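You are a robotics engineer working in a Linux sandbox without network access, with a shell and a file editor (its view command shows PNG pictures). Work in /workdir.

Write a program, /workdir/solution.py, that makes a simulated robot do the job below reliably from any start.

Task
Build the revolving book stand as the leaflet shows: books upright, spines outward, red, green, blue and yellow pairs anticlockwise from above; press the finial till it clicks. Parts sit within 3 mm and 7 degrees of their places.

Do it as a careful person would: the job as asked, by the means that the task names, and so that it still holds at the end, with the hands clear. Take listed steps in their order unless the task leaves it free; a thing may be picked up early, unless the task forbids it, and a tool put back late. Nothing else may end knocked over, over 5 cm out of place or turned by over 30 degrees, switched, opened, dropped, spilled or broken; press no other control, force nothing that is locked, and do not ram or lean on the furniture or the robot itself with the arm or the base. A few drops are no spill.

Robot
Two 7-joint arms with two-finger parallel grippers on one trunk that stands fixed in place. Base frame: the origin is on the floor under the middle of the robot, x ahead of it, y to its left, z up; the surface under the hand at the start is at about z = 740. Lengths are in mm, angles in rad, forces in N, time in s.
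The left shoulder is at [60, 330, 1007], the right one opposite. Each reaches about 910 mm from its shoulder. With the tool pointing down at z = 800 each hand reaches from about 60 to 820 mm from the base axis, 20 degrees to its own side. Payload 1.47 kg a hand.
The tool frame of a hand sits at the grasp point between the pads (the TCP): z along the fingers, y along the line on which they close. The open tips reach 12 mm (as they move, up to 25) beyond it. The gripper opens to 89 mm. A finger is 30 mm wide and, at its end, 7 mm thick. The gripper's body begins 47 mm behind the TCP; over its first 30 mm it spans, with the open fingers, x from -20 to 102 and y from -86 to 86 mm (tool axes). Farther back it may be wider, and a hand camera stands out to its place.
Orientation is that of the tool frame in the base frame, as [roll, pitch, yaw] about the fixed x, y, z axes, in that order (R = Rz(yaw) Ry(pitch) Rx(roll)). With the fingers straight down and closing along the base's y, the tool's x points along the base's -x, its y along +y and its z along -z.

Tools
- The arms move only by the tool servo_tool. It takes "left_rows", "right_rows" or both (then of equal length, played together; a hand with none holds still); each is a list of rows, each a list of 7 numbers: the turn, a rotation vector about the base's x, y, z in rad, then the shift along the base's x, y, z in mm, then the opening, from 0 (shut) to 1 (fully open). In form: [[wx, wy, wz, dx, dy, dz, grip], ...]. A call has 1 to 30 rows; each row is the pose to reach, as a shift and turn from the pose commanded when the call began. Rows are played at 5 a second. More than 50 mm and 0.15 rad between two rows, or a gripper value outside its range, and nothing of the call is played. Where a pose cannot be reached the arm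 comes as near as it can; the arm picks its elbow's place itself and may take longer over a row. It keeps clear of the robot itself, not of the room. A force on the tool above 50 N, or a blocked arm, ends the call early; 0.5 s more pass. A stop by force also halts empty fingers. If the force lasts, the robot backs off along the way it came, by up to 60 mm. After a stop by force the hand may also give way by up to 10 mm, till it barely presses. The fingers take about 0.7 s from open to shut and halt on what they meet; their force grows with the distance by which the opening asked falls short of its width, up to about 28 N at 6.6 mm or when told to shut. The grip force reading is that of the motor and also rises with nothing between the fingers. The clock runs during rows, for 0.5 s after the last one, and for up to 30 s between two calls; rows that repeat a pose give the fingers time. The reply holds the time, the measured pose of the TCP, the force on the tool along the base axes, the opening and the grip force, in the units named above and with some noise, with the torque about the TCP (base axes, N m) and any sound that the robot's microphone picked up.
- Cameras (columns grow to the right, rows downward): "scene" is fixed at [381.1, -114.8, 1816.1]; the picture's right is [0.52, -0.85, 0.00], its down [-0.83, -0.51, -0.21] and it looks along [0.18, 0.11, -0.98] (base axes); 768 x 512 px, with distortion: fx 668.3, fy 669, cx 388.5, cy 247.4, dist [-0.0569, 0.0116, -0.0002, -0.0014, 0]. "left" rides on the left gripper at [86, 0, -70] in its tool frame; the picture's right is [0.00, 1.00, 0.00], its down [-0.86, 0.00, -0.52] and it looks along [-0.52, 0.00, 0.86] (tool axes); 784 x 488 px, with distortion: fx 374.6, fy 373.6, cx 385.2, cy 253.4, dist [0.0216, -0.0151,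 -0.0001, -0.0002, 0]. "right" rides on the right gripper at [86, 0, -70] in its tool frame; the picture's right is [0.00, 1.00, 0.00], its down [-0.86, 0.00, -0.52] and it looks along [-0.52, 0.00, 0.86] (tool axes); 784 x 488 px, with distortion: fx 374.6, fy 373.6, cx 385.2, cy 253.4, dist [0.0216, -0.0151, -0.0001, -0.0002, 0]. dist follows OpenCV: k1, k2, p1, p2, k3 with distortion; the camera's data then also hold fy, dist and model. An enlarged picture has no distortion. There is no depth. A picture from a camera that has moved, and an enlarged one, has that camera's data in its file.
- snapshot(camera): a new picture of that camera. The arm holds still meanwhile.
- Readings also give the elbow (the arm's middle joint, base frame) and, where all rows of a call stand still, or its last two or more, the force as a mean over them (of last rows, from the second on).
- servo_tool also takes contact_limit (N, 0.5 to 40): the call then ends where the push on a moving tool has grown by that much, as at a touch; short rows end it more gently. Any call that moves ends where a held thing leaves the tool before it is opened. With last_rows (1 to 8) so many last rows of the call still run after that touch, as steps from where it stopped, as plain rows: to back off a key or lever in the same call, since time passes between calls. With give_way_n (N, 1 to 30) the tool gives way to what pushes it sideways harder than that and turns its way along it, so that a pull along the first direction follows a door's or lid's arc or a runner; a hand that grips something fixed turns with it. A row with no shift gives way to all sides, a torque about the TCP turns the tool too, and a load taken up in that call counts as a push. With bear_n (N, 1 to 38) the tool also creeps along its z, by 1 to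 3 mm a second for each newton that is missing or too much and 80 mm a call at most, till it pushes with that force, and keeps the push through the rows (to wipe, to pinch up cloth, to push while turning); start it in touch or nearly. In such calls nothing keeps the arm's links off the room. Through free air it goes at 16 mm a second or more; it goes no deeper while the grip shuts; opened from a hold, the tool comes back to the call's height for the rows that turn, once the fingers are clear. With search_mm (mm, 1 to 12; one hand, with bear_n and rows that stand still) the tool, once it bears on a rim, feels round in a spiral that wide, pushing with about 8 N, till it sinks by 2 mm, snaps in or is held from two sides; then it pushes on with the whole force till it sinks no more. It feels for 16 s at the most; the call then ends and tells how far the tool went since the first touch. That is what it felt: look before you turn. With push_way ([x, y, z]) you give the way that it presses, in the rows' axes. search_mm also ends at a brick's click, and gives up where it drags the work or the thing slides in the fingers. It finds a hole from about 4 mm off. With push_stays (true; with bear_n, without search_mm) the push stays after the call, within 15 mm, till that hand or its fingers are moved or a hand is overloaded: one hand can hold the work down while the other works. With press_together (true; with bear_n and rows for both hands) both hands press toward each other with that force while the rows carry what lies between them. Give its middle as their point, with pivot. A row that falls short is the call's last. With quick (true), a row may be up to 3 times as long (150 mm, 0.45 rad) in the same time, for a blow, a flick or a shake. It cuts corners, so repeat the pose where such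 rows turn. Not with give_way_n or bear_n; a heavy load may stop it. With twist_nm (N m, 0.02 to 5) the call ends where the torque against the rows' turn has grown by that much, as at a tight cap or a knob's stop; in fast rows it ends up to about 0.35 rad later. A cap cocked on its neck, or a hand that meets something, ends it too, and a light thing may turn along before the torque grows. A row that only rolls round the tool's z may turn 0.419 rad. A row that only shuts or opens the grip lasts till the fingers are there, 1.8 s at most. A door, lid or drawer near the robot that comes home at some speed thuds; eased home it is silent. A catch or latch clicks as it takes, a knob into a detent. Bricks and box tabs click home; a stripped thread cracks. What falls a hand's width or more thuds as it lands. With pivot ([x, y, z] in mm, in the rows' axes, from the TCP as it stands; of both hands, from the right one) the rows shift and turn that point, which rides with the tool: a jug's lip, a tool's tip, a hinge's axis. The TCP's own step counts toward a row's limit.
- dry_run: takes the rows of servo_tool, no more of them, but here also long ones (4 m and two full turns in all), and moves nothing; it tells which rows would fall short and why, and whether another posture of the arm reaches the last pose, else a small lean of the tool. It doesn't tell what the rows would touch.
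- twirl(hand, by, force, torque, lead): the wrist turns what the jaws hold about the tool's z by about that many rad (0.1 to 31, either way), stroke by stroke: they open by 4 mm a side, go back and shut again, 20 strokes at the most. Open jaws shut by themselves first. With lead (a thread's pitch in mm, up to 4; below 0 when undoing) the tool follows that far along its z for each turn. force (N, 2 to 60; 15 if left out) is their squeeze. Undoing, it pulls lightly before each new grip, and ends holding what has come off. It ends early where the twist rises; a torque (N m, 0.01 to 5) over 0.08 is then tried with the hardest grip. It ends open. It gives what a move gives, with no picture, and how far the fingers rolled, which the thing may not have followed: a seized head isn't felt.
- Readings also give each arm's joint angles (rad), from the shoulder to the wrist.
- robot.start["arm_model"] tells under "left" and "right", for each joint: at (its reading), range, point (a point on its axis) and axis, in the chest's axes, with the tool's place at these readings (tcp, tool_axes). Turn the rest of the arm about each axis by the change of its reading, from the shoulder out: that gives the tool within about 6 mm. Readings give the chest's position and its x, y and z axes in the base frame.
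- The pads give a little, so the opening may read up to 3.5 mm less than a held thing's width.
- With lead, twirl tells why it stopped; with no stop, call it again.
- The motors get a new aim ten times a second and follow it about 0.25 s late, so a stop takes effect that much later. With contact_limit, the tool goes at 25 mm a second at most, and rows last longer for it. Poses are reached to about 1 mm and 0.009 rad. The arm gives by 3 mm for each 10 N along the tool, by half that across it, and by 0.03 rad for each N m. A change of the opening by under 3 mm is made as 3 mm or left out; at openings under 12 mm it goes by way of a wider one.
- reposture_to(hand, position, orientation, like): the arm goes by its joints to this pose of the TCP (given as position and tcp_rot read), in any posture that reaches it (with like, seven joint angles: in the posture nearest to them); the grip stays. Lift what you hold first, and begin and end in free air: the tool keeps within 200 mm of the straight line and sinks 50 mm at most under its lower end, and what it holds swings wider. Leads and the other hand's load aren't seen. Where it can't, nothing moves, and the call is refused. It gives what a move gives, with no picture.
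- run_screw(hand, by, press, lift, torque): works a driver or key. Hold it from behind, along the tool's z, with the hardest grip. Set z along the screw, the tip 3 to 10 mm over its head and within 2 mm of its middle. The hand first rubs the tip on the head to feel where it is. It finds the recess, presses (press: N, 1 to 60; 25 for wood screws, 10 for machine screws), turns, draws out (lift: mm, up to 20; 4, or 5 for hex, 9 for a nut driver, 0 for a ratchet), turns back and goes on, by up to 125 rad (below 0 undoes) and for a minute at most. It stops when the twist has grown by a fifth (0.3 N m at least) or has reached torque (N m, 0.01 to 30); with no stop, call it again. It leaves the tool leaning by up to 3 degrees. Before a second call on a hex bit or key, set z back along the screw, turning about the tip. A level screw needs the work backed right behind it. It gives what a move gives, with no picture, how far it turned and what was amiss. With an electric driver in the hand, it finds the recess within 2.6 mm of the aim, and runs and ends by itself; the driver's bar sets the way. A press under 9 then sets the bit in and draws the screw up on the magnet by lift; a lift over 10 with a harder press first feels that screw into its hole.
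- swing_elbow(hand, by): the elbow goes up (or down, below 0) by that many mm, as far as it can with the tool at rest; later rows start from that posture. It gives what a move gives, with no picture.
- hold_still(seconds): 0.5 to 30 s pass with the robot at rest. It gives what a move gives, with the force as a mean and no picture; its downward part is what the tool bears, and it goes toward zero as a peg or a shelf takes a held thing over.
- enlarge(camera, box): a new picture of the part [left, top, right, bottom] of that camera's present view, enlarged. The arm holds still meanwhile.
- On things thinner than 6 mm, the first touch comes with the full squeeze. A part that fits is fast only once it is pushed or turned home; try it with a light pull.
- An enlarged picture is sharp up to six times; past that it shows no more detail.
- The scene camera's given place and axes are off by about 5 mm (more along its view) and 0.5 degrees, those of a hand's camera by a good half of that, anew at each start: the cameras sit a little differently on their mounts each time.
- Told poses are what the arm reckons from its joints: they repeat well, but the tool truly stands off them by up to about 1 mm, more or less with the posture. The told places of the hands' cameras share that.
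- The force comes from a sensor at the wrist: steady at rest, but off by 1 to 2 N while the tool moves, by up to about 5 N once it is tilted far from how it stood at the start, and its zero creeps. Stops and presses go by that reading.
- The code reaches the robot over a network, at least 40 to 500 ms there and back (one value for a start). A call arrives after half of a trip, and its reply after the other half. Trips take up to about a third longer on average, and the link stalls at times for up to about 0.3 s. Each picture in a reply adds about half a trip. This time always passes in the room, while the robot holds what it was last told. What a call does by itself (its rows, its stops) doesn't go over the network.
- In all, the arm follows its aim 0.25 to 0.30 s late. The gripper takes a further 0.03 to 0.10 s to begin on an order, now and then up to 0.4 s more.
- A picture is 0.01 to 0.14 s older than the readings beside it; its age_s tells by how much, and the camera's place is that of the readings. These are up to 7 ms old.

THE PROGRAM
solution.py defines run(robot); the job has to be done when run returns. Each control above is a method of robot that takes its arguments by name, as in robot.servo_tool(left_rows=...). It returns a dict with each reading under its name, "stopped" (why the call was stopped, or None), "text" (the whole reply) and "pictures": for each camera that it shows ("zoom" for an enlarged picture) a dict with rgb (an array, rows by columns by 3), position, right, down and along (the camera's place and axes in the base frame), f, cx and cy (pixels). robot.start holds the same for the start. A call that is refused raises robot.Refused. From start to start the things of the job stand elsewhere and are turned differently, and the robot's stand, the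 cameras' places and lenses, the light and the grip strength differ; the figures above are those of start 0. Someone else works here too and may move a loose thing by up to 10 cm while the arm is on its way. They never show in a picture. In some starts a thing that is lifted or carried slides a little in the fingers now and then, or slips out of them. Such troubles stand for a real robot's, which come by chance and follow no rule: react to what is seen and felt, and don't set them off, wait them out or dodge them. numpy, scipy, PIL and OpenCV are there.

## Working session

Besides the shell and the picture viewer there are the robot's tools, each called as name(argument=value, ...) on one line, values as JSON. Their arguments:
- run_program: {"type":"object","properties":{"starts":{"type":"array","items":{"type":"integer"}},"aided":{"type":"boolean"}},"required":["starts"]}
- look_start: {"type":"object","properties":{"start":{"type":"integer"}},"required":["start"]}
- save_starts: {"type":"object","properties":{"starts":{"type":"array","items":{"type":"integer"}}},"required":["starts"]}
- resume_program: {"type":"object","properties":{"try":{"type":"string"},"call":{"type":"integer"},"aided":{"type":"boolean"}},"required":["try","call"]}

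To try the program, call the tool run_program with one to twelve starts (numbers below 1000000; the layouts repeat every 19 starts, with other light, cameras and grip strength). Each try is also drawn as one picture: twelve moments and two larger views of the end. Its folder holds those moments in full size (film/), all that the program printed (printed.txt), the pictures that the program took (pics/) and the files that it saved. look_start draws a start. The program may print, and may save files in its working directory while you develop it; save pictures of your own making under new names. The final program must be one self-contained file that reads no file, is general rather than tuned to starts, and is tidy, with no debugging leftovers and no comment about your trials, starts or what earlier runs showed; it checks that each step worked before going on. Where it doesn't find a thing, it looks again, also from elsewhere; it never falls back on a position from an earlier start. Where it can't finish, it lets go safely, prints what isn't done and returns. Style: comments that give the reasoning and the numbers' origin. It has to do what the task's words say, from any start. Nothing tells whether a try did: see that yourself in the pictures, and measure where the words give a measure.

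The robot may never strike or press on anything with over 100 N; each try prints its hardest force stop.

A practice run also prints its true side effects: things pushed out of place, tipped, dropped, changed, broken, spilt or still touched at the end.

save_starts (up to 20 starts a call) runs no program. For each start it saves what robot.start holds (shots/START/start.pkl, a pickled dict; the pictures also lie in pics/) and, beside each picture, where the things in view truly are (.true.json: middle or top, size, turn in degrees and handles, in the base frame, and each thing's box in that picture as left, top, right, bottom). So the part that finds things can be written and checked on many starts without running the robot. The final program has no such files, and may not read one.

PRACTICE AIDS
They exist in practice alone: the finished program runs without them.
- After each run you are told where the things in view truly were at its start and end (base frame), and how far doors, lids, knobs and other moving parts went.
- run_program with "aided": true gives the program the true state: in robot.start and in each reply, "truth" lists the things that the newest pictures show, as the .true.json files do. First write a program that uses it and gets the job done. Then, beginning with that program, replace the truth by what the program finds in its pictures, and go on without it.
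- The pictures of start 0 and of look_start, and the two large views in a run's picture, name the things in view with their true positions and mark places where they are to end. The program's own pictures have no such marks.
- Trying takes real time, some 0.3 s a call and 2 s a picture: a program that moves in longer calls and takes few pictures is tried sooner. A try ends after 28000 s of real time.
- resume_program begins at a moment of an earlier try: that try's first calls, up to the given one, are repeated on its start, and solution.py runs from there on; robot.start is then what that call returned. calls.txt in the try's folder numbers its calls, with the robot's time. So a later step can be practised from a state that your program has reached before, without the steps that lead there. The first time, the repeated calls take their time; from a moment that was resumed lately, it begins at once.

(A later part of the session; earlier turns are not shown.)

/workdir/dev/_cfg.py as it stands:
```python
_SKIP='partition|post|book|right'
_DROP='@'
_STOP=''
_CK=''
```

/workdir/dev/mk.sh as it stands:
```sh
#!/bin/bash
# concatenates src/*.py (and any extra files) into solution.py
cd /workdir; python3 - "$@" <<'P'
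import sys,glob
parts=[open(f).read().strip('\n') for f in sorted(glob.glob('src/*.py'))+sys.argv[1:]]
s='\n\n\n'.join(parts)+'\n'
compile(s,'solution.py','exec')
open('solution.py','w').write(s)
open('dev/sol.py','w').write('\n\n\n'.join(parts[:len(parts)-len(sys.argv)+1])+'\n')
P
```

```bash
cd /workdir && cat src/20_hand.py
```

```text
# ---------------------------------------------------------------------------------------------
# One arm with its gripper and camera.
# ---------------------------------------------------------------------------------------------

# Fingertips and loads cross the table at this height, which clears the finished stand.
CROSSING = SPINDLE_TOP + 25


class Hand:
    """One arm, moved by whole poses in the base frame."""

    def __init__(self, robot, side):
        self.robot, self.side, self.sign = robot, side, 1 if side == "left" else -1
        self.mount = Pose()             # how the camera truly sits, in its told axes
        self.balance = np.ones(3)
        self.thing = self.held = None   # the load, and its pose in the tool frame
        self.grasp = self.trace = None  # how it was taken, and where its edges showed just then
        self.asked_opening = FULL_OPENING
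        self.read(robot.start)
        self.aim = self.pose            # rows count from the commanded pose, so it is tracked here
        self.wide = View(robot.start["pictures"][side], self)

    def read(self, reply):
        def value(name):
            return reply[f"{self.side}_{name}"]
        self.reply = reply
        self.pose = Pose(value("position"), Rotation.from_euler("xyz", value("tcp_rot")).as_matrix())
        self.force = np.array(value("ft_force"), float)
        self.opening = float(value("opening"))
        self.joints = np.array(value("joint angles"), float)
        if self.thing:
            self.thing.pose = self.pose @ self.held

    def look(self, points=None):
        """A new picture, enlarged round the given points if there are any."""
        if points is not None:
            pixels = self.wide.project((self.wide.tool @ self.pose.inverse())(points))
            size = np.array(self.wide.size, float)
            low, high = np.clip(pixels.min(0) - 25, 0, size), np.clip(pixels.max(0) + 25, 0, size)
            half = size / 2 * max(((high - low) / size).max(), 1 / 6)
            if half[0] < 0.45 * size[0]:
                middle = np.clip((low + high) / 2, half, size - half)
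                box = np.r_[middle - half, middle + half].tolist()
                return View(self.robot.enlarge(camera=self.side, box=box)["pictures"]["zoom"], self)
        return View(self.robot.snapshot(camera=self.side)["pictures"][self.side], self)

    def bearing(self, point):
        d = point - SHOULDER[self.side]
        return np.arctan2(d[1], d[0])

    def spare_reach(self, tool):
        """By the arm's model the wrist lies 247 mm behind the TCP and 76 mm toward the shoulder,
        and at most 649 mm from it."""
        along, way = tool.R[:, 2], tool.p - 247 * tool.R[:, 2] - SHOULDER[self.side]
        return 649 - np.hypot(way @ along, norm(np.cross(way, along)) - 76)

    def within_reach(self, tool):
        for _ in range(3):
            tool = tool.shifted(turn_z(self.bearing(tool.p))[:, 0] * min(self.spare_reach(tool) - 6, 0))
        return tool

    def wrist(self, tool=None):
        """The last joint's angle, anticlockwise from above, now or foreseen for a pose. It is zero
        with the camera facing away from the forearm and ends at 3.05 rad either way."""
        now = self.joints[6] * self.sign
        if tool is None:
            return now
        return wrap(now + tool.yaw - self.aim.yaw - self.bearing(tool.p) + self.bearing(self.aim.p))

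    def strain(self, tool):
        """How awkward a pose is. The wrist bends with ease only to point the tool away from the arm."""
        ahead, aside, _ = tool.R[:, 2] @ turn_z(self.bearing(tool.p))
        return abs(self.wrist(tool)) + 3 * abs(aside) + 6 * max(-ahead, 0)

    def room(self, points, tool, opening):
        """The least margin of a pose, up to 15 mm: to these points, the table, and the arm's limits."""
        own = tool.inverse()(points)
        near = np.vstack([points[((own > (-68, -101, -315)) & (own < (125, 101, 40))).all(1)], np.zeros(3)])
        return min(15, gap_to(near, tool, finger_boxes(opening) + BODY_BOXES), lowest(tool, BODY_BOXES) - TRAY,
                   self.spare_reach(tool) - 4, 50 * (2.95 - abs(self.wrist(tool))))

    def play(self, poses, **options):
        """Plays poses as rows; True if a touch or a force stopped them."""
        while poses:
            # 20 rows keep a call's turn under half a revolution, where rotation vectors wrap.
            part, poses, start = poses[:20], poses[20:], self.aim
            rows = np.array([np.r_[turn_vector(q.R @ start.R.T).round(3), (q.p - start.p).round(1),
                                   self.asked_opening / FULL_OPENING] for q in part])
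            self.read(self.robot.servo_tool(**{f"{self.side}_rows": rows.tolist()}, **options))
            by, shift, stopped = rows[-1, :3], rows[-1, 3:6], self.reply["stopped"] or ""
            if self.thing and (self.opening < self.grasp.width / 2 or "left the tool" in stopped):
                thing, self.thing, self.aim = self.thing, None, self.pose
                raise Trouble(f"the {thing} slipped out of the fingers")
            if "bear_n" in options or (stopped and "contact_limit" not in options):
                self.aim = self.pose
            else:
                # After a touch the commanded pose lies on the line, as far along as the tool got.
                share = (self.pose.p - start.p) @ shift / (shift @ shift + 1e-9) if stopped else 1
                self.aim = Pose(start.p + share * shift, turn(np.clip(share, 0, 1) * by) @ start.R)
            if stopped:
                return True
        return False

    def leg(self, start, stop, speed, via=()):
        """A way in steps of one row, turning in the sense that keeps the wrist off its end."""
        by = self.wrist(stop) - self.wrist(start) + self.bearing(stop.p) - self.bearing(start.p)
        lean = turn_vector(turn_z(-by) @ stop.R @ start.R.T)
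        corners = np.vstack([start.p, *via, stop.p])
        run = np.r_[0, np.linalg.norm(np.diff(corners, axis=0), axis=1).cumsum()]
        count = int(max(run[-1] / (speed / 5), np.hypot(by, norm(lean)) / 0.14)) + 1
        return [self.within_reach(Pose([np.interp(share * run[-1], run, axis) for axis in corners.T],
                                       turn_z(share * by) @ turn(share * lean) @ start.R))
                for share in np.arange(1, count + 1) / count]

    def go(self, *stops, via=(), speed=220.0, opening=None):
        """Moves through free air; `via` are points on the way to the first stop."""
        if opening is not None:
            self.asked_opening = opening
        poses, force = self.leg(self.aim, stops[0], speed, via), self.force
        poses += [pose for start, stop in zip(stops, stops[1:]) for pose in self.leg(start, stop, speed)]
        for _ in range(2):
            if self.play(poses + poses[-1:]):
                raise Trouble(f"the {self.side} arm was stopped: {self.reply['stopped']}")
            if norm(self.pose.p - self.aim.p) < 5 and self.pose.angle_to(self.aim) < 0.04:
                # Readings scatter round the commanded pose, so leaning on them keeps the reckoning true.
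                self.aim = Pose(0.85 * self.aim.p + 0.15 * self.pose.p,
                                turn(0.15 * turn_vector(self.pose.R @ self.aim.R.T)) @ self.aim.R)
                return
            self.aim = self.pose
            if norm(self.force - force) > 8:
                break
            poses = self.leg(self.aim, stops[-1], speed / 2)
        raise Trouble(f"the {self.side} arm fell short of its aim")

    def feel(self, tool, speed, limit):
        """Moves until the push has grown by `limit`; True if it did."""
        return self.play(self.leg(self.aim, tool, speed), contact_limit=limit)

    def set_opening(self, opening):
        self.asked_opening = min(opening, FULL_OPENING)
        self.play([self.aim])

    def lifted(self, tool, level=CROSSING):
        """The pose raised till fingers, camera and load are above a level."""
        low = lowest(tool, finger_boxes(18) + BODY_BOXES)
        if self.thing:
            low = min(low, self.thing.at(tool @ self.held).bottom)
        return tool.shifted(UP * max(level - low, 0))

    def rise(self, level=CROSSING):
        if self.lifted(self.aim, level).p[2] > self.aim.p[2] + 1:
            self.go(self.lifted(self.aim, level))

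    def travel(self, tool, opening=None):
        """Up, across and down. The arm's spare joint creeps, most of all in tilted work. It is set
        right on the way, higher up and nearer the robot, where the hand has room to swing."""
        self.rise()
        if max(abs(self.joints[[2, 4]])) > 0.9 and tool.R[2, 2] < -0.99 and not self.thing:
            clear = tool_pose([min(self.aim.p[0], 450), self.aim.p[1], 1020], heading_of(self.aim))
            self.play(self.leg(self.aim, clear, 200))
            self.straighten(clear)
        above = self.lifted(tool)
        self.go(above, above, tool, opening=opening)

    def straighten(self, tool):
        """Goes by the joints to a pose, with the elbow upright over the arm."""
        bearing = self.bearing(tool.p)
        like = [-self.sign * bearing, 0.0, 0.0, 2.0, 0.0, 1.0, self.sign * wrap(heading_of(tool) - bearing)]
        try:
            self.read(self.robot.reposture_to(
                hand=self.side, position=tool.p.tolist(), like=[float(a) for a in like],
                orientation=Rotation.from_matrix(tool.R).as_euler("xyz").tolist()))
            self.aim = self.pose if self.reply["stopped"] else tool
        except self.robot.Refused:
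            self.go(tool)

    def hold(self, pose):
        """Notes that the load is now at this pose."""
        self.thing.pose, self.held = pose, self.pose.inverse() @ pose

    def holding_at(self, goal):
        """The tool's pose that puts the load at `goal`."""
        return goal @ self.held.inverse()

    def settle(self, goal, within=0.6):
        """Brings the load's underside to `goal`. The joints move in steps worth up to 1 mm, while
        the readings are good to 0.1 mm, so the aim is nudged till a step falls near enough."""
        self.go(self.holding_at(goal), speed=120)
        for _ in range(4):
            miss = at_height(goal.p - self.thing.pose.p, 0)
            if norm(miss) < within:
                break
            self.play([self.aim.shifted(0.5 * miss)])

    def lower(self, z, limit=4.0):
        """Lowers the load till it rests; True if that is at the height `z`. Stops come 0.3 s late,
        so the first and last millimetres, where a touch is likely, go slowly."""
        for stop, speed, push in ((max(self.thing.pose.p[2] - 9, z + 4), 7, limit), (z + 4, 25, 2 * limit),
                                  (z - 4, 7, limit)):
            way = self.thing.pose.p[2] - stop
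            if way > 1 and self.feel(self.aim.shifted(-UP * way), speed, push):
                break
        return self.thing.pose.p[2] < z + 3

    def release(self, opening=None):
        self.thing = None
        self.set_opening(opening or self.grasp.opening)
```

```bash
cd /workdir && cat src/30_bench.py src/25_grasp.py
```

```text
# ---------------------------------------------------------------------------------------------
# The workbench: what stands where, and taking things up.
# ---------------------------------------------------------------------------------------------

# Where the TCP goes (x, y, heading) for the pictures that cover each arm's half of the table.
LOOKOUTS = {"left": [(330, 290, -0.4), (400, 20, 0.3), (580, 130, 0.0), (520, 330, -1.5)],
            "right": [(330, -480, 0.4), (330, -200, -0.3), (600, -250, 0.0), (530, -520, 1.5)]}
FINDERS = {FOOT: find_foot, LOWER_DECK: find_lower_deck, TOP_DECK: find_top_deck, PARTITION: find_partitions,
           RING: find_ring, FINIAL: find_finial, BOOK: find_books, POST: find_posts}
PARTS_OF = {"left": list(FINDERS)[:6], "right": list(FINDERS)[6:]}
KIT = ([(shape, None) for shape in [FOOT, RING, LOWER_DECK, TOP_DECK, FINIAL] + [PARTITION, POST] * 4]
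       + [(BOOK, cover) for cover in PAIRS * 2])
# The support of a fit from which a thing counts as seen, and the least that will do with other signs.
SEEN, FAINT = 0.45, 0.27


def rest(thing, eye):
    """Pictures tell lean and distance least well, so a thing that is nearly level at nearly the
    height of a known surface is put there, along the line of sight. Posts lean in their rack."""
    racked = thing.shape is POST and thing.stands
    if norm(thing.slant) < 0.035 and not racked:
        thing.turn_by(thing.slant)
    above = min((thing.bottom - level for level in (TABLE, TRAY + 2 * racked, DECK_SEAT + PLATE)), key=abs)
    if abs(above) < 4:
        way = thing.middle - eye
        thing.pose = thing.pose.shifted(-above * way / way[2])


class Bench:
    def __init__(self, robot):
        self.robot, self.left, self.right = robot, Hand(robot, "left"), Hand(robot, "right")
        self.loose, self.built = [], []
        self.overviews = {"left": [], "right": []}
        self.fixtures = np.zeros((1, 3))
        self.deck = None                    # the lower deck, once it is on the spindle
        self.working = self.trying = None   # the arm at work, and the grasp it is going for
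        # Within one step: where a lost part may well be, grasps that failed, places that proved empty.
        self.hints, self.tried, self.doubted = [], [], []

    @property
    def spindle(self):
        return next((thing.pose.p for thing in self.others() if thing.shape is FOOT), np.zeros(3))

    def loose_ones(self, shape, cover=None):
        return [thing for thing in self.loose if thing.shape is shape and cover in (None, thing.cover)]

    def others(self, *things):
        return [other for other in self.loose + self.built if other not in things]

    def obstacles(self, *ignored):
        return np.vstack([thing.cloud for thing in self.others(*ignored)] + [self.fixtures])

    def missing(self):
        return list((Counter(KIT) - Counter((thing.shape, thing.cover) for thing in self.others())).elements())

    def use(self, hand):
        """Only one arm works at a time; the other waits at its own side of the table."""
        if self.working not in (None, hand):
            self.park(self.working)
        self.working = hand

    def park(self, hand):
        hand.travel(tool_pose([300, 480 * hand.sign, 1060], 0.0))

    # ----- Looking -----

    def fit(self, thing, views, shift, rise, lean, yaw, guess=None):
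        """Fits a thing whose place, height, lean and yaw are known to about these amounts."""
        guess = thing.at(guess or thing.pose)
        spread = np.sqrt(np.square([[shift, shift, rise], [lean, lean, yaw]]) @ guess.pose.R ** 2).ravel()
        spread[5] *= not isinstance(thing.shape, Turned)
        near = [other for other in self.others(thing, self.working.thing) if norm(other.middle - guess.middle) < 170]
        return best_fit(thing.shape, guess.pose, views, spread, thing.shape.middle, near)

    def recognise(self, thing, views, doubt=3.0, fallen=False):
        """Fits a thing that is known to within `doubt` mm and returns the support."""
        guesses, lean, yaw = [thing.pose], 0.015 if thing.shape in (POST, PARTITION) else 0.004, 0.015 * doubt
        if fallen or norm(thing.slant) > 0.03:
            lean = yaw = 0.1 if fallen else yaw
        if thing.shape is FINIAL and not fallen:
            # It is too small to tell from afar which way round it lies.
            floor = at_height(thing.middle, thing.bottom)
            guesses, yaw = guesses + [upright(floor)] + [lying_finial(floor, k * PI / 3) for k in range(6)], 0.35
        fit = max((self.fit(thing, views, doubt, 3, lean, yaw, guess) for guess in guesses), key=lambda f: f.support)
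        if fit.support > FAINT:
            thing.pose = fit.pose
            thing.simplify()
        return fit.support

    def read_book(self, book, views):
        """Tells a book's cover, turns its pose the right way round and up, and returns the support."""
        screens, lean, ways = self.others(book), 0.004 if norm(book.slant) < 0.03 else 0.03, []
        book.cover = cover_of(book, views, screens)
        if not book.cover:
            return 0.0
        for way in (book.at(book.pose), book.at(book.pose @ upright([-2.2, 0, 0], PI))):
            if label_is_low(way, views, screens):
                way.turn_by([PI, 0, 0])
            ways.append(self.fit(book, views, 1.5, 2, lean, 0.03, way.pose))
        fit = max(ways, key=lambda fit: fit.support + 0.3 * spine_evidence(book.at(fit.pose), views, screens))
        book.pose = fit.pose
        return fit.support

    def take_stock(self, views, shapes, fallen=False):
        """Looks for the missing things of these shapes: places that fit by colour, then by outline."""
        for shape in shapes:
            wanted = [Thing(shape, Pose(), cover) for kind, cover in self.missing() if kind is shape]
            if not wanted:
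                continue
            trials = [(score, pose, False) for score, pose in FINDERS[shape](Plan(views, self.others()))]
            trials += [(0.55, hint.pose, False) for hint in self.hints if hint.shape is shape]
            for thing in wanted if fallen else []:
                trials += [(score, pose, True) for score, pose in find_fallen(thing, views, self.others())]
            rated = []
            for score, pose, anyhow in trials:
                thing = Thing(shape, pose)
                if not self.taken(thing):
                    support = self.recognise(thing, views, 3, anyhow)
                    if shape is BOOK and anyhow and support > FAINT:
                        support = self.read_book(thing, views)
                    score += support - 0.15 * sum(norm(place - thing.middle) < 10 for place in self.doubted)
                    if support > FAINT and score > 1.0:
                        rated.append((score, thing))
            found = []
            for _, thing in sorted(rated, key=lambda pair: -pair[0]):
                if len(found) < len(wanted) and not self.taken(thing):
                    found.append(thing)
                    self.loose.append(thing)
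            for book in found if shape is BOOK else []:
                self.read_book(book, views)
                if not book.cover or sum(thing.cover == book.cover for thing in self.others()) > 2:
                    self.loose.remove(book)

    def taken(self, thing):
        """Whether a supposed thing is only a known one over again, or a drawing on the leaflet."""
        board = np.vstack([np.zeros(3), self.fixtures[self.fixtures[:, 2] > TRAY + 12]])
        return distances(thing.middle[None], board)[0] < 8 or any(
            norm(thing.middle - other.middle) < 20 for other in self.others() if FOOT not in (other.shape, thing.shape))

    def restock(self, views, things, shapes, fallen):
        """Checks that these things are still where they were, and looks for those that are not."""
        for thing in things:
            if self.recognise(thing, views) < SEEN:
                self.loose.remove(thing)
        self.take_stock(views, shapes, fallen)

    def survey(self, hand, attempt=0):
        """Looks over an arm's half of the table, on later attempts from other places."""
        self.use(hand)
        aside = turn_z(2.4 * attempt)[:, 1] * 50 * (attempt > 1)
        views = []
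        for x, y, heading in LOOKOUTS[hand.side]:
            lookout = tool_pose(aside + [x, y, 1070], heading, CAMERA_TILT)
            if not views and not self.overviews[hand.side]:
                hand.straighten(lookout)
            hand.travel(lookout, opening=0)
            views.append(hand.look())
        hand.balance = np.median([view.felt_balance() for view in views], axis=0)
        self.overviews[hand.side] = views
        self.review(hand, attempt > 0)

    def review(self, hand, fallen=False):
        """Lists what an arm's overviews show: its own parts, or after a mishap any that are missing."""
        self.fixtures = fixtures(Plan(self.overviews["left"] + self.overviews["right"]))
        own = PARTS_OF[hand.side]
        self.restock(self.overviews[hand.side], [thing for thing in self.loose if thing.shape in own],
                     FINDERS if fallen else own, fallen)

    def look_round(self, hand, place, attempt=0):
        """Looks at a place from four sides, and finds out afresh what lies there."""
        views, points = [], self.obstacles()
        headings = np.array([-2.3, -0.77, 0.77, 2.3]) + 0.45 * np.sin(2.4 * attempt)
        for heading in hand.bearing(place) + headings * (1 if hand.wrist() < 0 else -1):
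            # From 90 mm aside at this height the camera's axis meets the table at the place.
            self.view_from(hand, points, tool_pose(at_height(place, 960) + 90 * turn_z(heading)[:, 0], heading), 0)
            views.append(hand.look())
        if self.deck and norm((self.spindle - place)[:2]) < 220:
            self.see_stand(views)
        self.restock(views, [thing for thing in self.loose if norm((thing.middle - place)[:2]) < 140], FINDERS, True)

    def see_stand(self, views):
        """Measures the deck, which turns freely on its ring, with all that is on it; True if seen."""
        def likeness(pose):
            parts = [thing.at(pose @ thing.seat) for thing in self.built if thing.seat]
            return sum(np.r_[0, view.shows(part.colours[-1], part.cloud[part.cloud[:, 2] > TOP_SEAT - 35])].mean()
                       + Fit(part.shape, part.pose, [view], np.zeros(6)).support for part in parts for view in views)

        fit = self.fit(self.deck, views, 0.8, 0.5, 0.004, 0.04)
        pose = fit.pose
        if fit.support < 0.6:
            fit = max((self.fit(self.deck, views, 3, 0.5, 0.004, 0.08, self.deck.pose @ upright([0, 0, 0], yaw))
                       for yaw in np.arange(-0.7, 0.71, 0.14)), key=lambda fit: fit.support)
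            # The deck looks the same after a quarter turn, but what stands on it does not.
            pose = max((fit.pose @ upright([0, 0, 0], k * PI / 2) for k in range(4)),
                       key=lambda pose: likeness(pose) - 0.3 * pose.angle_to(self.deck.pose))
        if fit.support < SEEN:
            return False
        self.deck.pose = pose
        for thing in self.built:
            if thing.seat:
                thing.pose = pose @ thing.seat
        return True

    def view_from(self, hand, points, tool, opening):
        """Travels to a pose for a picture, drawing back from the leaflet if need be."""
        tool = hand.lifted(hand.within_reach(tool))
        while gap_to(points, tool, finger_boxes(opening) + BODY_BOXES) < 20:
            tool = tool.shifted([-10, 0, 5])
        hand.travel(tool, opening=opening)

    def calibrate_on(self, hand, deck):
        """Looks at the lower deck from four sides and from one step back."""
        self.use(hand)
        bearing, height = hand.bearing(deck.pose.p), max(deck.pose.p[2] + 190, CROSSING + 25)
        fits = []
        for heading, back in ((-2.2, 0), (-0.7, 0), (0, 100), (0.8, 0), (2.3, 0)):
            place = at_height(deck.pose.p, height + back / 4) - back * turn_z(bearing)[:, 0]
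            hand.travel(tool_pose(place, bearing + heading), opening=48)
            fits.append(self.fit(deck, [hand.look()], 5, 4, 0.01, 0.04))
            if fits[-1].support < 0.65:
                raise Trouble("the lower deck is not where it was seen")
            deck.pose = fits[-1].pose
        deck.pose, misfit = calibrate(hand, fits)
        if misfit > 0.7:
            hand.mount = Pose()
            raise Trouble("the views of the lower deck disagree")

    # ----- Taking things up and putting them down -----

    def rate_grasps(self, hand, grasps, points, least_room=1.5):
        """Those grasps that have room and have not failed twice, the best first, with their worth."""
        rated = []
        for grasp in grasps:
            room = hand.room(points, grasp, grasp.opening)
            tries = sum(norm(grasp.p - other.p) < 12 and grasp.angle_to(other) < 0.4 for other in self.tried)
            if room > least_room and tries < 2:
                rated.append((min(room, 12) + 4 * min(room, 2.5) - grasp.cost - 6 * tries - hand.strain(grasp)
                              - 1.2 * abs(hand.wrist(grasp) - hand.wrist()), grasp))
        return sorted(rated, key=lambda pair: -pair[0])

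    def choose(self, hand, thing, grasps):
        """Settles on a grasp; True if it is one of `grasps`, not just one to move the thing by."""
        points = self.obstacles(thing)
        wanted = self.rate_grasps(hand, grasps(thing), points)
        rated = wanted or self.rate_grasps(hand, any_grasps(thing), points, 0.5)
        self.trying = rated[0][1] if rated else None
        return bool(wanted)

    def sight(self, hand, thing, grasps):
        """Looks closely from beside and then from just above the grasp. Where the two lines of sight
        cross is the thing's height. The closer look comes last, as things may be moved meanwhile."""
        points, eyes, lines = self.obstacles(thing), [], []
        for first in (True, False):
            self.choose(hand, thing, grasps)
            outward = np.arctan2(*(thing.middle - self.spindle)[1::-1]) + len(self.tried)
            grasp = self.trying or Grasp(tool_pose(thing.middle, outward), 30, 40)
            tool = tool_pose(at_height(grasp([0, 0, 20]), thing.top + 45), heading_of(grasp))
            if first:
                aside = tool.R[:, 1] * 45 * np.sign(tool.R[:, 1] @ (SHOULDER[hand.side] - tool.p))
                self.view_from(hand, points, tool.shifted(aside + 35 * UP), grasp.opening)
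            else:
                while gap_to(points, tool, finger_boxes(grasp.opening) + BODY_BOXES) < 15:
                    tool = tool.shifted(5 * UP)
                hand.go(Pose(at_height(tool.p, hand.aim.p[2]), tool.R), tool, opening=grasp.opening)
            view, cover = hand.look(np.vstack([thing.cloud + 6 * first, thing.cloud - 6 * first])), thing.cover
            support = self.recognise(thing, [view], 3 if first else 1.5)
            if first and cover and support > FAINT:
                support = self.read_book(thing, [view])
            if support < SEEN or thing.cover != cover:
                self.loose.remove(thing)
                self.doubted.append(thing.middle)
                raise Trouble(f"the {thing.shape.name} is not where it was seen")
            eyes.append(view.camera.p)
            lines.append(thing.middle - view.camera.p)
        share = np.linalg.lstsq(np.c_[lines[0], -lines[1]], eyes[1] - eyes[0], rcond=None)[0][1]
        thing.pose = thing.pose.shifted((share - 1) * lines[1])
        rest(thing, eyes[1])
        if hand.room(points, grasp, grasp.opening) < 5:
            view = hand.look()
            for other in self.others(thing, *self.built):
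                if norm(other.middle - thing.middle) < 80 and self.recognise(other, [view], 1.5) > SEEN:
                    rest(other, view.camera.p)

    def pick(self, hand, thing):
        """Takes a thing by the chosen grasp and lifts it clear of its rack or neighbours."""
        grasp = self.trying
        if not grasp:
            raise Trouble(f"there is no room for the fingers round the {thing}")
        way = unit(UP - grasp.R[:, 1] * grasp.R[2, 1])
        ready = grasp.shifted(way / way[2] * (hand.aim.p[2] - 12 - grasp.p[2]))
        if hand.aim.angle_to(ready) > 0.2:
            ready = grasp.shifted(way / way[2] * (thing.top + 10 - lowest(grasp, finger_boxes(grasp.opening))))
            hand.travel(hand.lifted(ready), opening=grasp.opening)
            blocked = hand.feel(ready, 25, 5)
        else:
            blocked = hand.go(ready, opening=grasp.opening)
        if blocked or (hand.feel(grasp, 25, 5) and (hand.pose.p - grasp.p) @ way > 2.5):
            raise Trouble(f"the fingers met something on their way to the {thing}")
        hand.set_opening(0)
        if abs(hand.opening - grasp.width) > 3.5:
            hand.set_opening(grasp.opening)
            raise Trouble(f"the fingers missed the {thing}")
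        # The pads square the thing to the line on which they close, and centre it.
        closing = hand.pose.R[:, 1]
        thing.turn_by(np.cross(grasp.R[:, 1], closing) @ thing.pose.R)
        if thing.shape in SAME_UPSIDE_DOWN and thing.pose.R[:, 2] @ grasp.R[:, 2] > 0:
            thing.turn_by([0, PI, 0])
        hand.thing, hand.grasp, self.trying = thing, grasp, None
        hand.hold(thing.pose.shifted(closing * ((hand.pose.p - thing.middle) @ closing)))
        thing.home = thing.pose
        self.hints.append(thing.at(thing.home))
        self.trace_load(hand)
        hand.go(hand.aim.shifted(way * 25), speed=60)

    def take(self, hand, thing, grasps=plain_grasps):
        """Takes a thing by one of `grasps`, after moving it or standing it up if none has room."""
        for _ in range(4):
            self.sight(hand, thing, grasps)
            ready = self.choose(hand, thing, grasps)
            self.pick(hand, thing)
            if ready:
                return
            self.set_aside(hand, grasps)
            if thing.shape is BOOK and thing.home.R[2, 2] < 0.85:
                # Its label may have been out of sight while it lay.
                hand.travel(thing.pose @ tool_pose([90, 0, 200], 0.0) if thing.stands else hand.aim)
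                self.read_book(thing, [hand.look(thing.cloud)])
        raise Trouble(f"the {thing} cannot be got ready")

    def fit_load(self, hand, shape, view, shift, swing):
        """Fits the load, which may have shifted along and swung about the tool's axes by so much."""
        spread = (np.array([shift, swing]) @ abs(hand.held.R)).ravel()
        return best_fit(shape, hand.thing.pose, [view], spread, hand.held.inverse()([0, 0, 15]))

    def trace_load(self, hand):
        """Notes where the load's crosswise edges show before it is lifted, to tell a slide by."""
        shape = hand.thing.shape
        fit = self.fit_load(hand, shape, hand.look(hand.thing.cloud), [0.4, 0.5, 0.4], [0.005] * 3)
        edges = shape.edges
        if fit.support > SEEN:
            hand.hold(fit.pose)
            edges = fit.traced()
        hand.trace = Shape(shape.name, None, [edges[abs(edges[:, 3:] @ hand.held.R[1]) > 0.6]], [], shape.boxes)

    def see_load(self, hand):
        """Measures how the load sits now. Edges abound, so a slide down, a sag or both at once is
        believed only if it explains more than one further edge (10 samples)."""
        view, best = hand.look(hand.thing.cloud), None
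        for along, down, sag in ((0.3, 0.3, 0.003), (0.3, 4, 0.003), (0.5, 0.5, 0.07), (3, 4, 0.07)):
            fit = self.fit_load(hand, hand.trace, view, [along, 0, down], [0, sag, 0])
            if not best or fit.met.sum() > best.met.sum() + 12:
                best = fit
            if (~best.met).sum() <= 12:
                break
        hand.hold(best.pose)
        fit = self.fit_load(hand, hand.thing.shape, view, [0, 0.5, 0], [0.005, 0, 0.005])
        if fit.support < FAINT:
            raise Trouble(f"the {hand.thing} does not sit in the fingers as it should")
        hand.hold(fit.pose)

    def set_down(self, hand, goal):
        hand.travel(hand.lifted(hand.holding_at(goal)))
        if not hand.feel(hand.holding_at(goal.shifted(UP * 24)), 25, 6):
            hand.settle(goal.shifted(UP * 22))
            hand.lower(goal.p[2], 3)
        hand.release()
        hand.go(hand.aim.shifted(UP * 30), speed=60)
        hand.rise()

    def spots(self, foot=None):
        """Places on the table 6 mm apart, and how much bare felt there is round each."""
        plan = Plan(self.overviews["left"] + self.overviews["right"])
        bare = bare_felt(plan, foot)[::4, ::4]
        places = np.c_[plan.place(4 * np.argwhere(bare >= 0)), np.full(bare.size, TABLE)]
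        return places, np.minimum(bare.ravel(), distances(places, self.obstacles(foot, self.working.thing)))

    def set_aside(self, hand, grasps):
        """Puts the load on a roomy spot, away from the stand to be, turned so that `grasps` suit it."""
        thing, (places, bare) = hand.thing, self.spots()
        points = np.vstack([self.obstacles(thing)] + [TOP_DECK.cloud + at_height(self.spindle, z)
                                                      for z in np.linspace(DECK_SEAT, TOP_SEAT, 3)])
        lack = (3 * np.maximum(thing.shape.size.max() / 2 + 20 - bare, 0)
                + np.maximum(200 - distances(places, self.spindle[None]), 0)
                + np.maximum(90 - distances(places, points[points[:, 2] > DECK_SEAT + 8]), 0)
                + np.maximum(abs(distances(places, SHOULDER[hand.side][None]) - 470) - 160, 0)
                + 0.02 * distances(places, thing.middle[None]))
        rated = []
        for _ in range(6):
            place, least = places[lack.argmin()], lack.min()
            lack[distances(places, place[None]) < 60] = 999
            for heading in np.arange(12) * PI / 6:
                tool = tool_pose(place, heading, hand.grasp.set_tilt)
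                there = thing.at(tool @ hand.held)
                tool = tool.shifted(place - at_height(there.middle, there.bottom))
                there = thing.at(tool @ hand.held)
                there.simplify()
                room, later = hand.room(points, tool, hand.grasp.opening), self.rate_grasps(hand, grasps(there), points)
                rated.append((room + 20 * min(room, 4) - hand.strain(tool) - 0.5 * least
                              + (later[0][0] if later else -15), tool))
        self.set_down(hand, max(rated, key=lambda pair: pair[0])[1] @ hand.held)
        thing.simplify()
        rest(thing, thing.middle + UP)
# ---------------------------------------------------------------------------------------------
# Ways to take hold of things.
# ---------------------------------------------------------------------------------------------

# For a standing part: its width where it is gripped, the opening on the way there, and how high
# above its underside the fingertips end.
GRIPS = {FOOT: (8, 30, 105), RING: (36, 46, 1.2), LOWER_DECK: (31, 48, 70), PARTITION: (5, 17, 63),
         POST: (13, 28, 70), BOOK: (24, 33, 52), TOP_DECK: (36, 50, 9.5), FINIAL: (22, 31, 2)}
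# The ribbed fingers do not fit between book and partition. So a book is held toward its spine,
# set down too far out (its middle still 6 mm inside the deck's edge) and then pushed in.
BOOK_GRIP, BOOK_OUT = 19.5, 24.0


class Grasp(Pose):
    """A pose of the tool round a thing. `cost` marks a second choice, and `set_tilt` is the tilt
    of the hand at which the thing can be set down again."""

    def __init__(self, tool, width, opening, cost=0.0, set_tilt=0.0):
        super().__init__(tool.p, tool.R)
        self.width, self.opening, self.cost, self.set_tilt = width, opening, cost, set_tilt


def top_grasp(thing, heading, along=0.0, higher=0.0):
    """Fingers down along a standing thing; `heading` and `along` count from its own x."""
    width, opening, tips = GRIPS[thing.shape]
    return Grasp(thing.pose @ tool_pose([along, 0, tips + higher + tip_reach(width)], heading),
                 width, opening, cost=higher)


def plain_grasps(thing):
    ways = 24 if isinstance(thing.shape, Turned) else 4 if thing.shape in (LOWER_DECK, TOP_DECK) else 2
    return [top_grasp(thing, 2 * PI * k / ways) for k in range(ways) if thing.stands]


def book_grasps(book):
    return [top_grasp(book, heading, BOOK_GRIP, higher) for heading in (0, PI) for higher in (0, 8) if book.stands]


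def post_grasps(post):
    """A post cannot be stood on the table, so one that lies goes into its hole with the hand tilted."""
    return plain_grasps(post) or any_grasps(post, [(UP, 0), (-UP, 0)])


def finial_grasps(finial):
    """A lying finial is taken by its base with the bulb toward the camera, so that swinging the
    camera up stands it upright. Starting 0.26 rad backward keeps the palm off the top deck, and
    the fingers' edges end only 5.5 mm under the finial."""
    if abs(finial.pose.R[2, 2] + FINIAL_DROOP) > 0.15:
        return plain_grasps(finial)
    level = finial.pose @ Pose([0, 0, 7], turn([0, -PI / 2 - FINIAL_DROOP, 0]))
    return [Grasp(level @ tool_pose([0, 0, 0], 0.0, -0.26) @ Pose([3, 0, -20.5]), *GRIPS[FINIAL][:2])]


def ways_to_rest(thing):
    """Directions of a thing that may point up when it is put down, each with a cost."""
    if isinstance(thing.shape, Turned):
        return [(-np.eye(3)[0], 0)] if thing.shape is not RING else [(UP, 0), (-UP, 0)]
    sideways = [(side * axis, 14) for axis in np.eye(3)[:2] for side in (1, -1)]
    return sideways + [(UP, 0), (-UP, 0 if thing.shape in SAME_UPSIDE_DOWN else 20)]


def pinch_face(shape, axis):
    """Points 1.5 mm apart, midway between the pads, where a pinch along one of its axes holds a part."""
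    face = shape.middle + grid(*[[0] if k == axis else np.linspace(-size, size, int(size / 0.75) + 1)
                                 for k, size in enumerate(shape.size / 2)])
    if isinstance(shape, Turned):
        radius = np.interp(face[:, 2], *shape.profile.T)
        face = face[(np.hypot(face[:, 0], face[:, 1]) < 2.5) & (radius > radius.max() - 0.6)]
    return face


def any_grasps(thing, rests=None):
    """Ways to pinch a thing however it lies, such that it can be put down in one of `rests`.
    Near the table the hand can tilt from 0.87 rad camera down to 1.2 rad camera up, so a pinch at one
    tilt and a release at another give the thing a quarter turn."""
    shape, grasps = thing.shape, plain_grasps(thing)
    if shape in (FOOT, LOWER_DECK, TOP_DECK) or (grasps and isinstance(shape, Turned)):
        return grasps
    floor, cloud = thing.bottom + 1.2, thing.cloud
    for axis, side, tilt in itertools.product(range(3), (1, -1), (0, -0.45, 0.4, 0.75, 1.05)):
        closing, width = side * thing.pose.R[:, axis], shape.size[axis]
        if width > 75 or abs(closing[2]) > 0.72:
            continue
        down = unit(closing * closing[2] - UP)
        across = np.cross(closing, down)
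        R = np.c_[across, closing, down] @ turn([0, tilt, 0])
        ups = [(cost, thing.pose.R @ up) for up, cost in rests or ways_to_rest(thing) if not up[axis]]
        ways = [(cost, np.arctan2(up @ R[:, 0], -up @ R[:, 2]), up) for cost, up in ups]
        ways = [(cost + 2 * abs(then - 0.15), then, up) for cost, then, up in ways if -0.87 < then < 1.2]
        if not ways:
            continue
        cost, set_tilt, up = min(ways, key=lambda way: way[0])
        face = thing.pose(pinch_face(shape, axis))
        pads = box_corners(((-15, -width / 2 - 11, -38), (15, width / 2 + 11, 0))) @ R.T
        for along, depth in itertools.product((0, -6, 6, -12, 12, -20, 20), (7, 20)):
            # The fingertips' lowest corner goes `depth` under the face's top, but not into the floor.
            tips = face.mean(0) + along * across + 15 * np.clip(2 * tilt, -1, 1) * R[:, 0]
            tips = tips + down * ((face @ down).min() + depth - ((tips + pads) @ down).max())
            tips = tips + down / down[2] * max(floor - (tips + pads)[:, 2].min(), 0)
            x, _, z = ((face - tips) @ R).T
            held = face[(abs(x) < 15) & (z < 0) & (z > -38)]
            if len(held) >= 8 and ((tips + pads) @ up).min() > (cloud @ up).min() + 0.8:
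                shaky = 25 / np.sqrt(len(held)) + 0.1 * norm(held.mean(0) - thing.middle) + 2 * abs(tilt)
                grasps.append(Grasp(Pose(tips - tip_reach(width) * R[:, 2], R), width, width + 9, cost + shaky, set_tilt))
    return grasps
```

```bash
cd /workdir && grep -n -i -E 'click|sound|micro' runs/012_start*/printed.txt | cut -c1-250 | head -20; echo; head -c 3500 runs/012_start0/printed.txt
```

```text
clock: 326.6
left_position: [528.3, -21.3, 940.8]
left_tcp_rot: [-3.142, -0.009, -0.642]
left_ft_force: [-0.6, 1.5, 11.9]
left_mean force: [-0.75, 1.18, 9.96]
left_moment: [0.02, 0.09, 0.0]
left_opening: 0.0
left_grasp_force: 21.6
left_joint angles: [0.592, 0.403, 0.065, 1.59, -0.028, 1.141, 0.019]
left_elbow: [193.1, 236.0, 1256.0]
right_position: [299.6, -479.6, 1060.0]
right_tcp_rot: [3.136, 0.0, -0.001]
right_ft_force: [-0.1, -0.3, 0.6]
right_mean force: [-0.01, -0.32, 0.47]
right_moment: [0.06, -0.02, 0.0]
right_opening: 0.0
right_grasp_force: 22.6
right_joint angles: [-1.564, -0.929, 0.621, 2.327, 0.485, 1.628, -1.124]
right_elbow: [88.9, -121.0, 1217.1]
left joints allow a turn about the tool's z of: [3.491, -3.142]
chest position: [0.0, 0.1, 1006.8]
chest axes: [[1.0, 0.0, 0.0002], [0.0, 1.0, 0.0], [-0.0002, 0.0, 1.0]]
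clock: 329.0
left_position: [528.3, -21.4, 940.0]
left_tcp_rot: [3.141, -0.014, -0.64]
left_ft_force: [-3.6, 3.5, 20.3]
left_mean force: [-3.07, 3.31, 18.66]
left_moment: [0.11, 0.16, 0.02]
left_opening: 0.0
left_grasp_force: 22.4
left_joint angles: [0.59, 0.401, 0.065, 1.595, -0.028, 1.133, 0.019]
left_elbow: [193.1, 237.0, 1255.9]
right_position: [299.4, -479.5, 1060.1]
right_tcp_rot: [3.136, 0.0, -0.001]
right_ft_force: [0.1, -0.2, 0.6]
right_mean force: [0.02, -0.31, 0.53]
right_moment: [0.03, 0.01, 0.0]
right_opening: 0.0
right_grasp_force: 23.0
right_joint angles: [-1.564, -0.929, 0.621, 2.327, 0.485, 1.628, -1.124]
right_elbow: [88.9, -121.0, 1217.1]
left joints allow a turn about the tool's z of: [3.491, -3.142]
chest position: [-0.2, 0.2, 1006.8]
chest axes: [[1.0, 0.0, 0.0005], [0.0, 1.0, -0.0001], [-0.0005, 0.0001, 1.0]]
heard: snap
clock: 331.4
left_position: [528.3, -21.4, 940.0]
left_tcp_rot: [-3.141, -0.016, -0.642]
left_ft_force: [-7.1, 6.4, 28.6]
left_mean force: [-6.78, 6.15, 27.58]
left_moment: [0.18, 0.26, 0.01]
left_opening: 0.0
left_grasp_force: 22.6
left_joint angles: [0.59, 0.401, 0.065, 1.597, -0.028, 1.129, 0.019]
left_elbow: [193.1, 237.0, 1255.9]
right_position: [299.2, -479.3, 1060.1]
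right_tcp_rot: [3.136, -0.001, -0.001]
right_ft_force: [0.0, -0.3, 0.5]
right_mean force: [0.01, -0.29, 0.56]
right_moment: [0.06, 0.0, 0.0]
right_opening: 0.0
right_grasp_force: 23.0
right_joint angles: [-1.564, -0.929, 0.621, 2.327, 0.485, 1.628, -1.124]
right_elbow: [88.9, -121.0, 1217.1]
left joints allow a turn about the tool's z of: [3.491, -3.491]
chest position: [-0.5, 0.0, 1007.1]
chest axes: [[1.0, 0.0, 0.0007], [0.0, 1.0, -0.0002], [-0.0007, 0.0002, 1.0]]
clock: 333.8
left_position: [528.4, -21.5, 940.0]
left_tcp_rot: [-3.141, -0.017, -0.642]
left_ft_force: [-10.8, 9.6, 37.5]
left_mean force: [-10.75, 9.26, 36.78]
left_moment: [0.21, 0.38, 0.0]
left_opening: 0.0
left_grasp_force: 22.5
left_joint angles: [0.59, 0.401, 0.065, 1.599, -0.03, 1.126, 0.021]
left_elbow: [193.1, 237.0, 1255.9]
right_position: [299.0, -479.2, 1060.3]
right_tcp_rot: [3.136, -0.001, -0.001]
right_ft_force: [-0.2, -0.2, 0.5]
right_mean force: [0.0, -0.26, 0.57]
right_moment: [0.05, -0.05, 0.0]
right_opening: 0.0
right_grasp_force: 23.4
right_joint angles: [-1.564, -0.929, 0.621, 2.327, 0.485, 1.628, -1.124]
right_elbow: [88.9, -121.0, 1217.1]
left joints allow a turn about the tool's z of: [3.491, -3.491]
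chest position: [-0.8, 0.0, 1007.1]
chest axes: [[1.0, 0.0, 0.001], [0.0, 1.0, -0.0003], [-0.001, 0.0003, 1.0]]
the finial, attempt 1: the left arm fell short of its aim
the finial, attempt 2: the finial is not where it w
```

```bash
cd /workdir && for s in 0 5 9 11; do echo == $s; grep -E 'heard|attempt|left_position|left_mean force|Not' runs/012_start$s/printed.txt | head -24 | cut -c1-120; done; cat dev/go.sh; ls dev
```

```text
== 0
left_position: [528.3, -21.3, 940.8]
left_mean force: [-0.75, 1.18, 9.96]
left_position: [528.3, -21.4, 940.0]
left_mean force: [-3.07, 3.31, 18.66]
heard: snap
left_position: [528.3, -21.4, 940.0]
left_mean force: [-6.78, 6.15, 27.58]
left_position: [528.4, -21.5, 940.0]
left_mean force: [-10.75, 9.26, 36.78]
the finial, attempt 1: the left arm fell short of its aim
the finial, attempt 2: the finial is not where it was seen
left_position: [526.5, -20.6, 940.0]
left_mean force: [-3.99, 3.61, 10.6]
left_position: [526.6, -20.7, 940.0]
left_mean force: [-7.48, 6.43, 18.88]
left_position: [526.6, -20.8, 940.0]
left_mean force: [-11.16, 9.45, 27.73]
left_position: [526.7, -20.9, 940.0]
left_mean force: [-14.02, 11.37, 36.43]
the finial, attempt 3: the left arm fell short of its aim
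the finial, attempt 4: the finial is not where it was seen
left_position: [526.7, -20.6, 940.1]
left_mean force: [-3.9, 3.44, 10.61]
left_position: [526.7, -20.8, 940.1]
== 5
the bearing ring, attempt 1: the foot is not where it was
left_position: [377.0, -119.3, 940.0]
left_mean force: [-0.52, 1.4, 10.1]
heard: snap
left_position: [377.0, -119.3, 939.9]
left_mean force: [-3.9, 5.38, 19.15]
left_position: [377.1, -119.4, 939.9]
left_mean force: [-6.43, 9.21, 27.81]
left_position: [377.1, -119.5, 939.9]
left_mean force: [-8.65, 12.91, 36.64]
the finial, attempt 1: the left arm fell short of its aim
left_position: [376.0, -118.8, 939.9]
left_mean force: [-3.11, 3.94, 11.04]
left_position: [375.9, -118.9, 939.9]
left_mean force: [-5.28, 7.21, 18.98]
left_position: [376.0, -119.1, 939.9]
left_mean force: [-7.83, 11.45, 28.17]
left_position: [376.0, -119.1, 939.8]
left_mean force: [-8.75, 14.33, 36.65]
the finial, attempt 2: the left arm fell short of its aim
the finial, attempt 3: the finial is not where it was seen
left_position: [375.9, -118.5, 939.8]
left_mean force: [-3.12, 4.58, 10.86]
left_position: [376.0, -118.6, 939.8]
== 9
left_position: [383.1, -84.8, 940.1]
left_mean force: [-0.87, 3.09, 10.37]
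heard: snap
left_position: [383.2, -84.9, 940.1]
left_mean force: [-3.35, 6.41, 19.16]
left_position: [383.2, -85.0, 940.1]
left_mean force: [-6.11, 10.13, 28.18]
left_position: [383.2, -85.1, 940.1]
left_mean force: [-8.95, 13.84, 37.02]
the finial, attempt 1: the left arm fell short of its aim
left_position: [382.6, -83.9, 939.9]
left_mean force: [-3.71, 4.23, 11.28]
left_position: [382.7, -83.9, 939.9]
left_mean force: [-6.91, 6.75, 19.62]
left_position: [382.8, -84.0, 939.9]
left_mean force: [-10.1, 9.27, 28.24]
left_position: [382.9, -84.1, 939.9]
left_mean force: [-13.14, 11.7, 37.37]
the finial, attempt 2: the left arm fell short of its aim
left_position: [382.2, -83.9, 940.1]
left_mean force: [-3.11, 6.13, 11.33]
left_position: [382.2, -84.0, 940.1]
left_mean force: [-5.52, 9.17, 19.04]
left_position: [382.2, -84.1, 940.1]
== 11
the top deck, attempt 1: the top deck is not where it was seen
left_position: [461.1, -76.2, 942.0]
left_mean force: [-1.73, 1.03, 10.53]
left_position: [461.4, -76.7, 940.6]
left_mean force: [-1.64, 1.19, 14.99]
heard: snap
left_position: [461.3, -76.9, 940.9]
left_mean force: [-8.33, 9.26, 24.43]
left_position: [461.4, -77.1, 940.9]
left_mean force: [-12.55, 13.98, 36.83]
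the finial, attempt 1: the left arm fell short of its aim
left_position: [460.1, -74.8, 940.5]
left_mean force: [-2.88, 4.35, 11.22]
left_position: [460.1, -74.9, 940.4]
left_mean force: [-5.09, 7.68, 19.24]
left_position: [460.2, -75.0, 940.4]
left_mean force: [-7.46, 11.28, 28.04]
left_position: [460.2, -75.3, 940.6]
left_mean force: [-9.28, 14.63, 37.17]
the finial, attempt 2: the left arm fell short of its aim
left_position: [460.5, -74.6, 940.6]
left_mean force: [-2.8, 4.41, 11.18]
left_position: [460.5, -74.7, 940.5]
left_mean force: [-4.96, 7.71, 19.26]
#!/bin/bash
# go.sh [stop step name] [checkpoint file] : builds the logging version
cd /workdir; python3 - "$@" <<'Q'
import sys,base64,os
a=sys.argv[1:]+['','']
open('dev/_cfg.py','w').write('_SKIP=%r\n_DROP=%r\n_STOP=%r\n_CK=%r\n'%(os.environ.get('SKIP','@'),os.environ.get('DROP','@'),a[0],base64.b64encode(open(a[1],'rb').read()).decode() if a[1] else ''))
Q
dev/mk.sh dev/_cfg.py dev/harness.py dev/drive.py
_cfg.py
a.png
b.png
base0.py
book.png
c.png
ck.py
collect.py
cols.py
drive.py
e1.py
e2.py
e3.py
ed.py
exp1.py
exp2.py
go.sh
harness.py
leaf.py
lg.sh
m1.png
m2.png
m3.png
meas1.py
mk.sh
mont.py
off.py
ov.py
p.txt
post.png
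show.py
sol.py
src_011
t1.py
t_b.py
t_book.py
t_c.py
t_cal.py
t_find.py
t_fit.py
t_label.py
t_stock.py
vis0.py
```

```bash
cd /workdir && grep -n -E 'STEP|SEE_FINIAL' runs/012_start0/log.txt | cut -c1-200; grep -c . runs/012_start0/log.txt; grep -n -i heard runs/*/log.txt | cut -c1-220 | head -20
```

```text
1:0 0 STEP looking the kit over
107:31 111 STEP the foot
131:51 161 STEP the bearing ring
162:76 196 STEP the lower deck
192:100 236 STEP the top deck
217:119 266 STEP the finial
261:143 316 SEE_FINIAL 2.56
492:174 407 SEE_FINIAL 1.35
728:204 497 SEE_FINIAL 0.70
971:232 584 SEE_FINIAL -0.01
1249:265 694 SEE_FINIAL -0.62
1350
runs/011_start2/log.txt:815:590 1114   . r ser 12 [-137.8  370.6   -0.5] -> [485.9, -60.9, 998.9] F [0.9, 0.1, -0.4] o 0.00 j357 [-0.25  0.02 -0.98] {'stopped': 'stopped in row 7 (right hand): the held thing left the too
runs/012_start0/log.txt:288:148 329   . l ser 8 [0. 0. 0.] ('bear_n', 20) -> [528.3, -21.4, 940.0] F [-3.6, 3.5, 20.3] o 0.00 j357 [ 0.07 -0.03  0.02] {'heard': 'snap'}
runs/012_start0/log.txt:311:heard: snap
runs/012_start11/log.txt:274:137 313   . l ser 8 [0. 0. 0.] ('bear_n', 20) -> [461.4, -76.7, 940.6] F [-0.8, 0.7, 2.9] o 0.00 j357 [ 0.3  -0.12  0.08] {'stopped': 'stopped in row 4 (left hand): the force on the tool pass
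runs/012_start11/log.txt:297:heard: snap
runs/012_start5/log.txt:368:219 444   . l ser 8 [0. 0. 0.] ('bear_n', 12) -> [377.0, -119.3, 940.0] F [-0.8, 2.1, 11.8] o 0.00 j357 [-0.07  0.02 -0.01] {'heard': 'snap'}
runs/012_start5/log.txt:391:heard: snap
runs/012_start9/log.txt:311:149 336   . l ser 8 [0. 0. 0.] ('bear_n', 12) -> [383.1, -84.8, 940.1] F [-1.0, 3.4, 11.6] o 0.00 j357 [ 0.02 -0.01  0.01] {'heard': 'snap'}
runs/012_start9/log.txt:334:heard: snap
```

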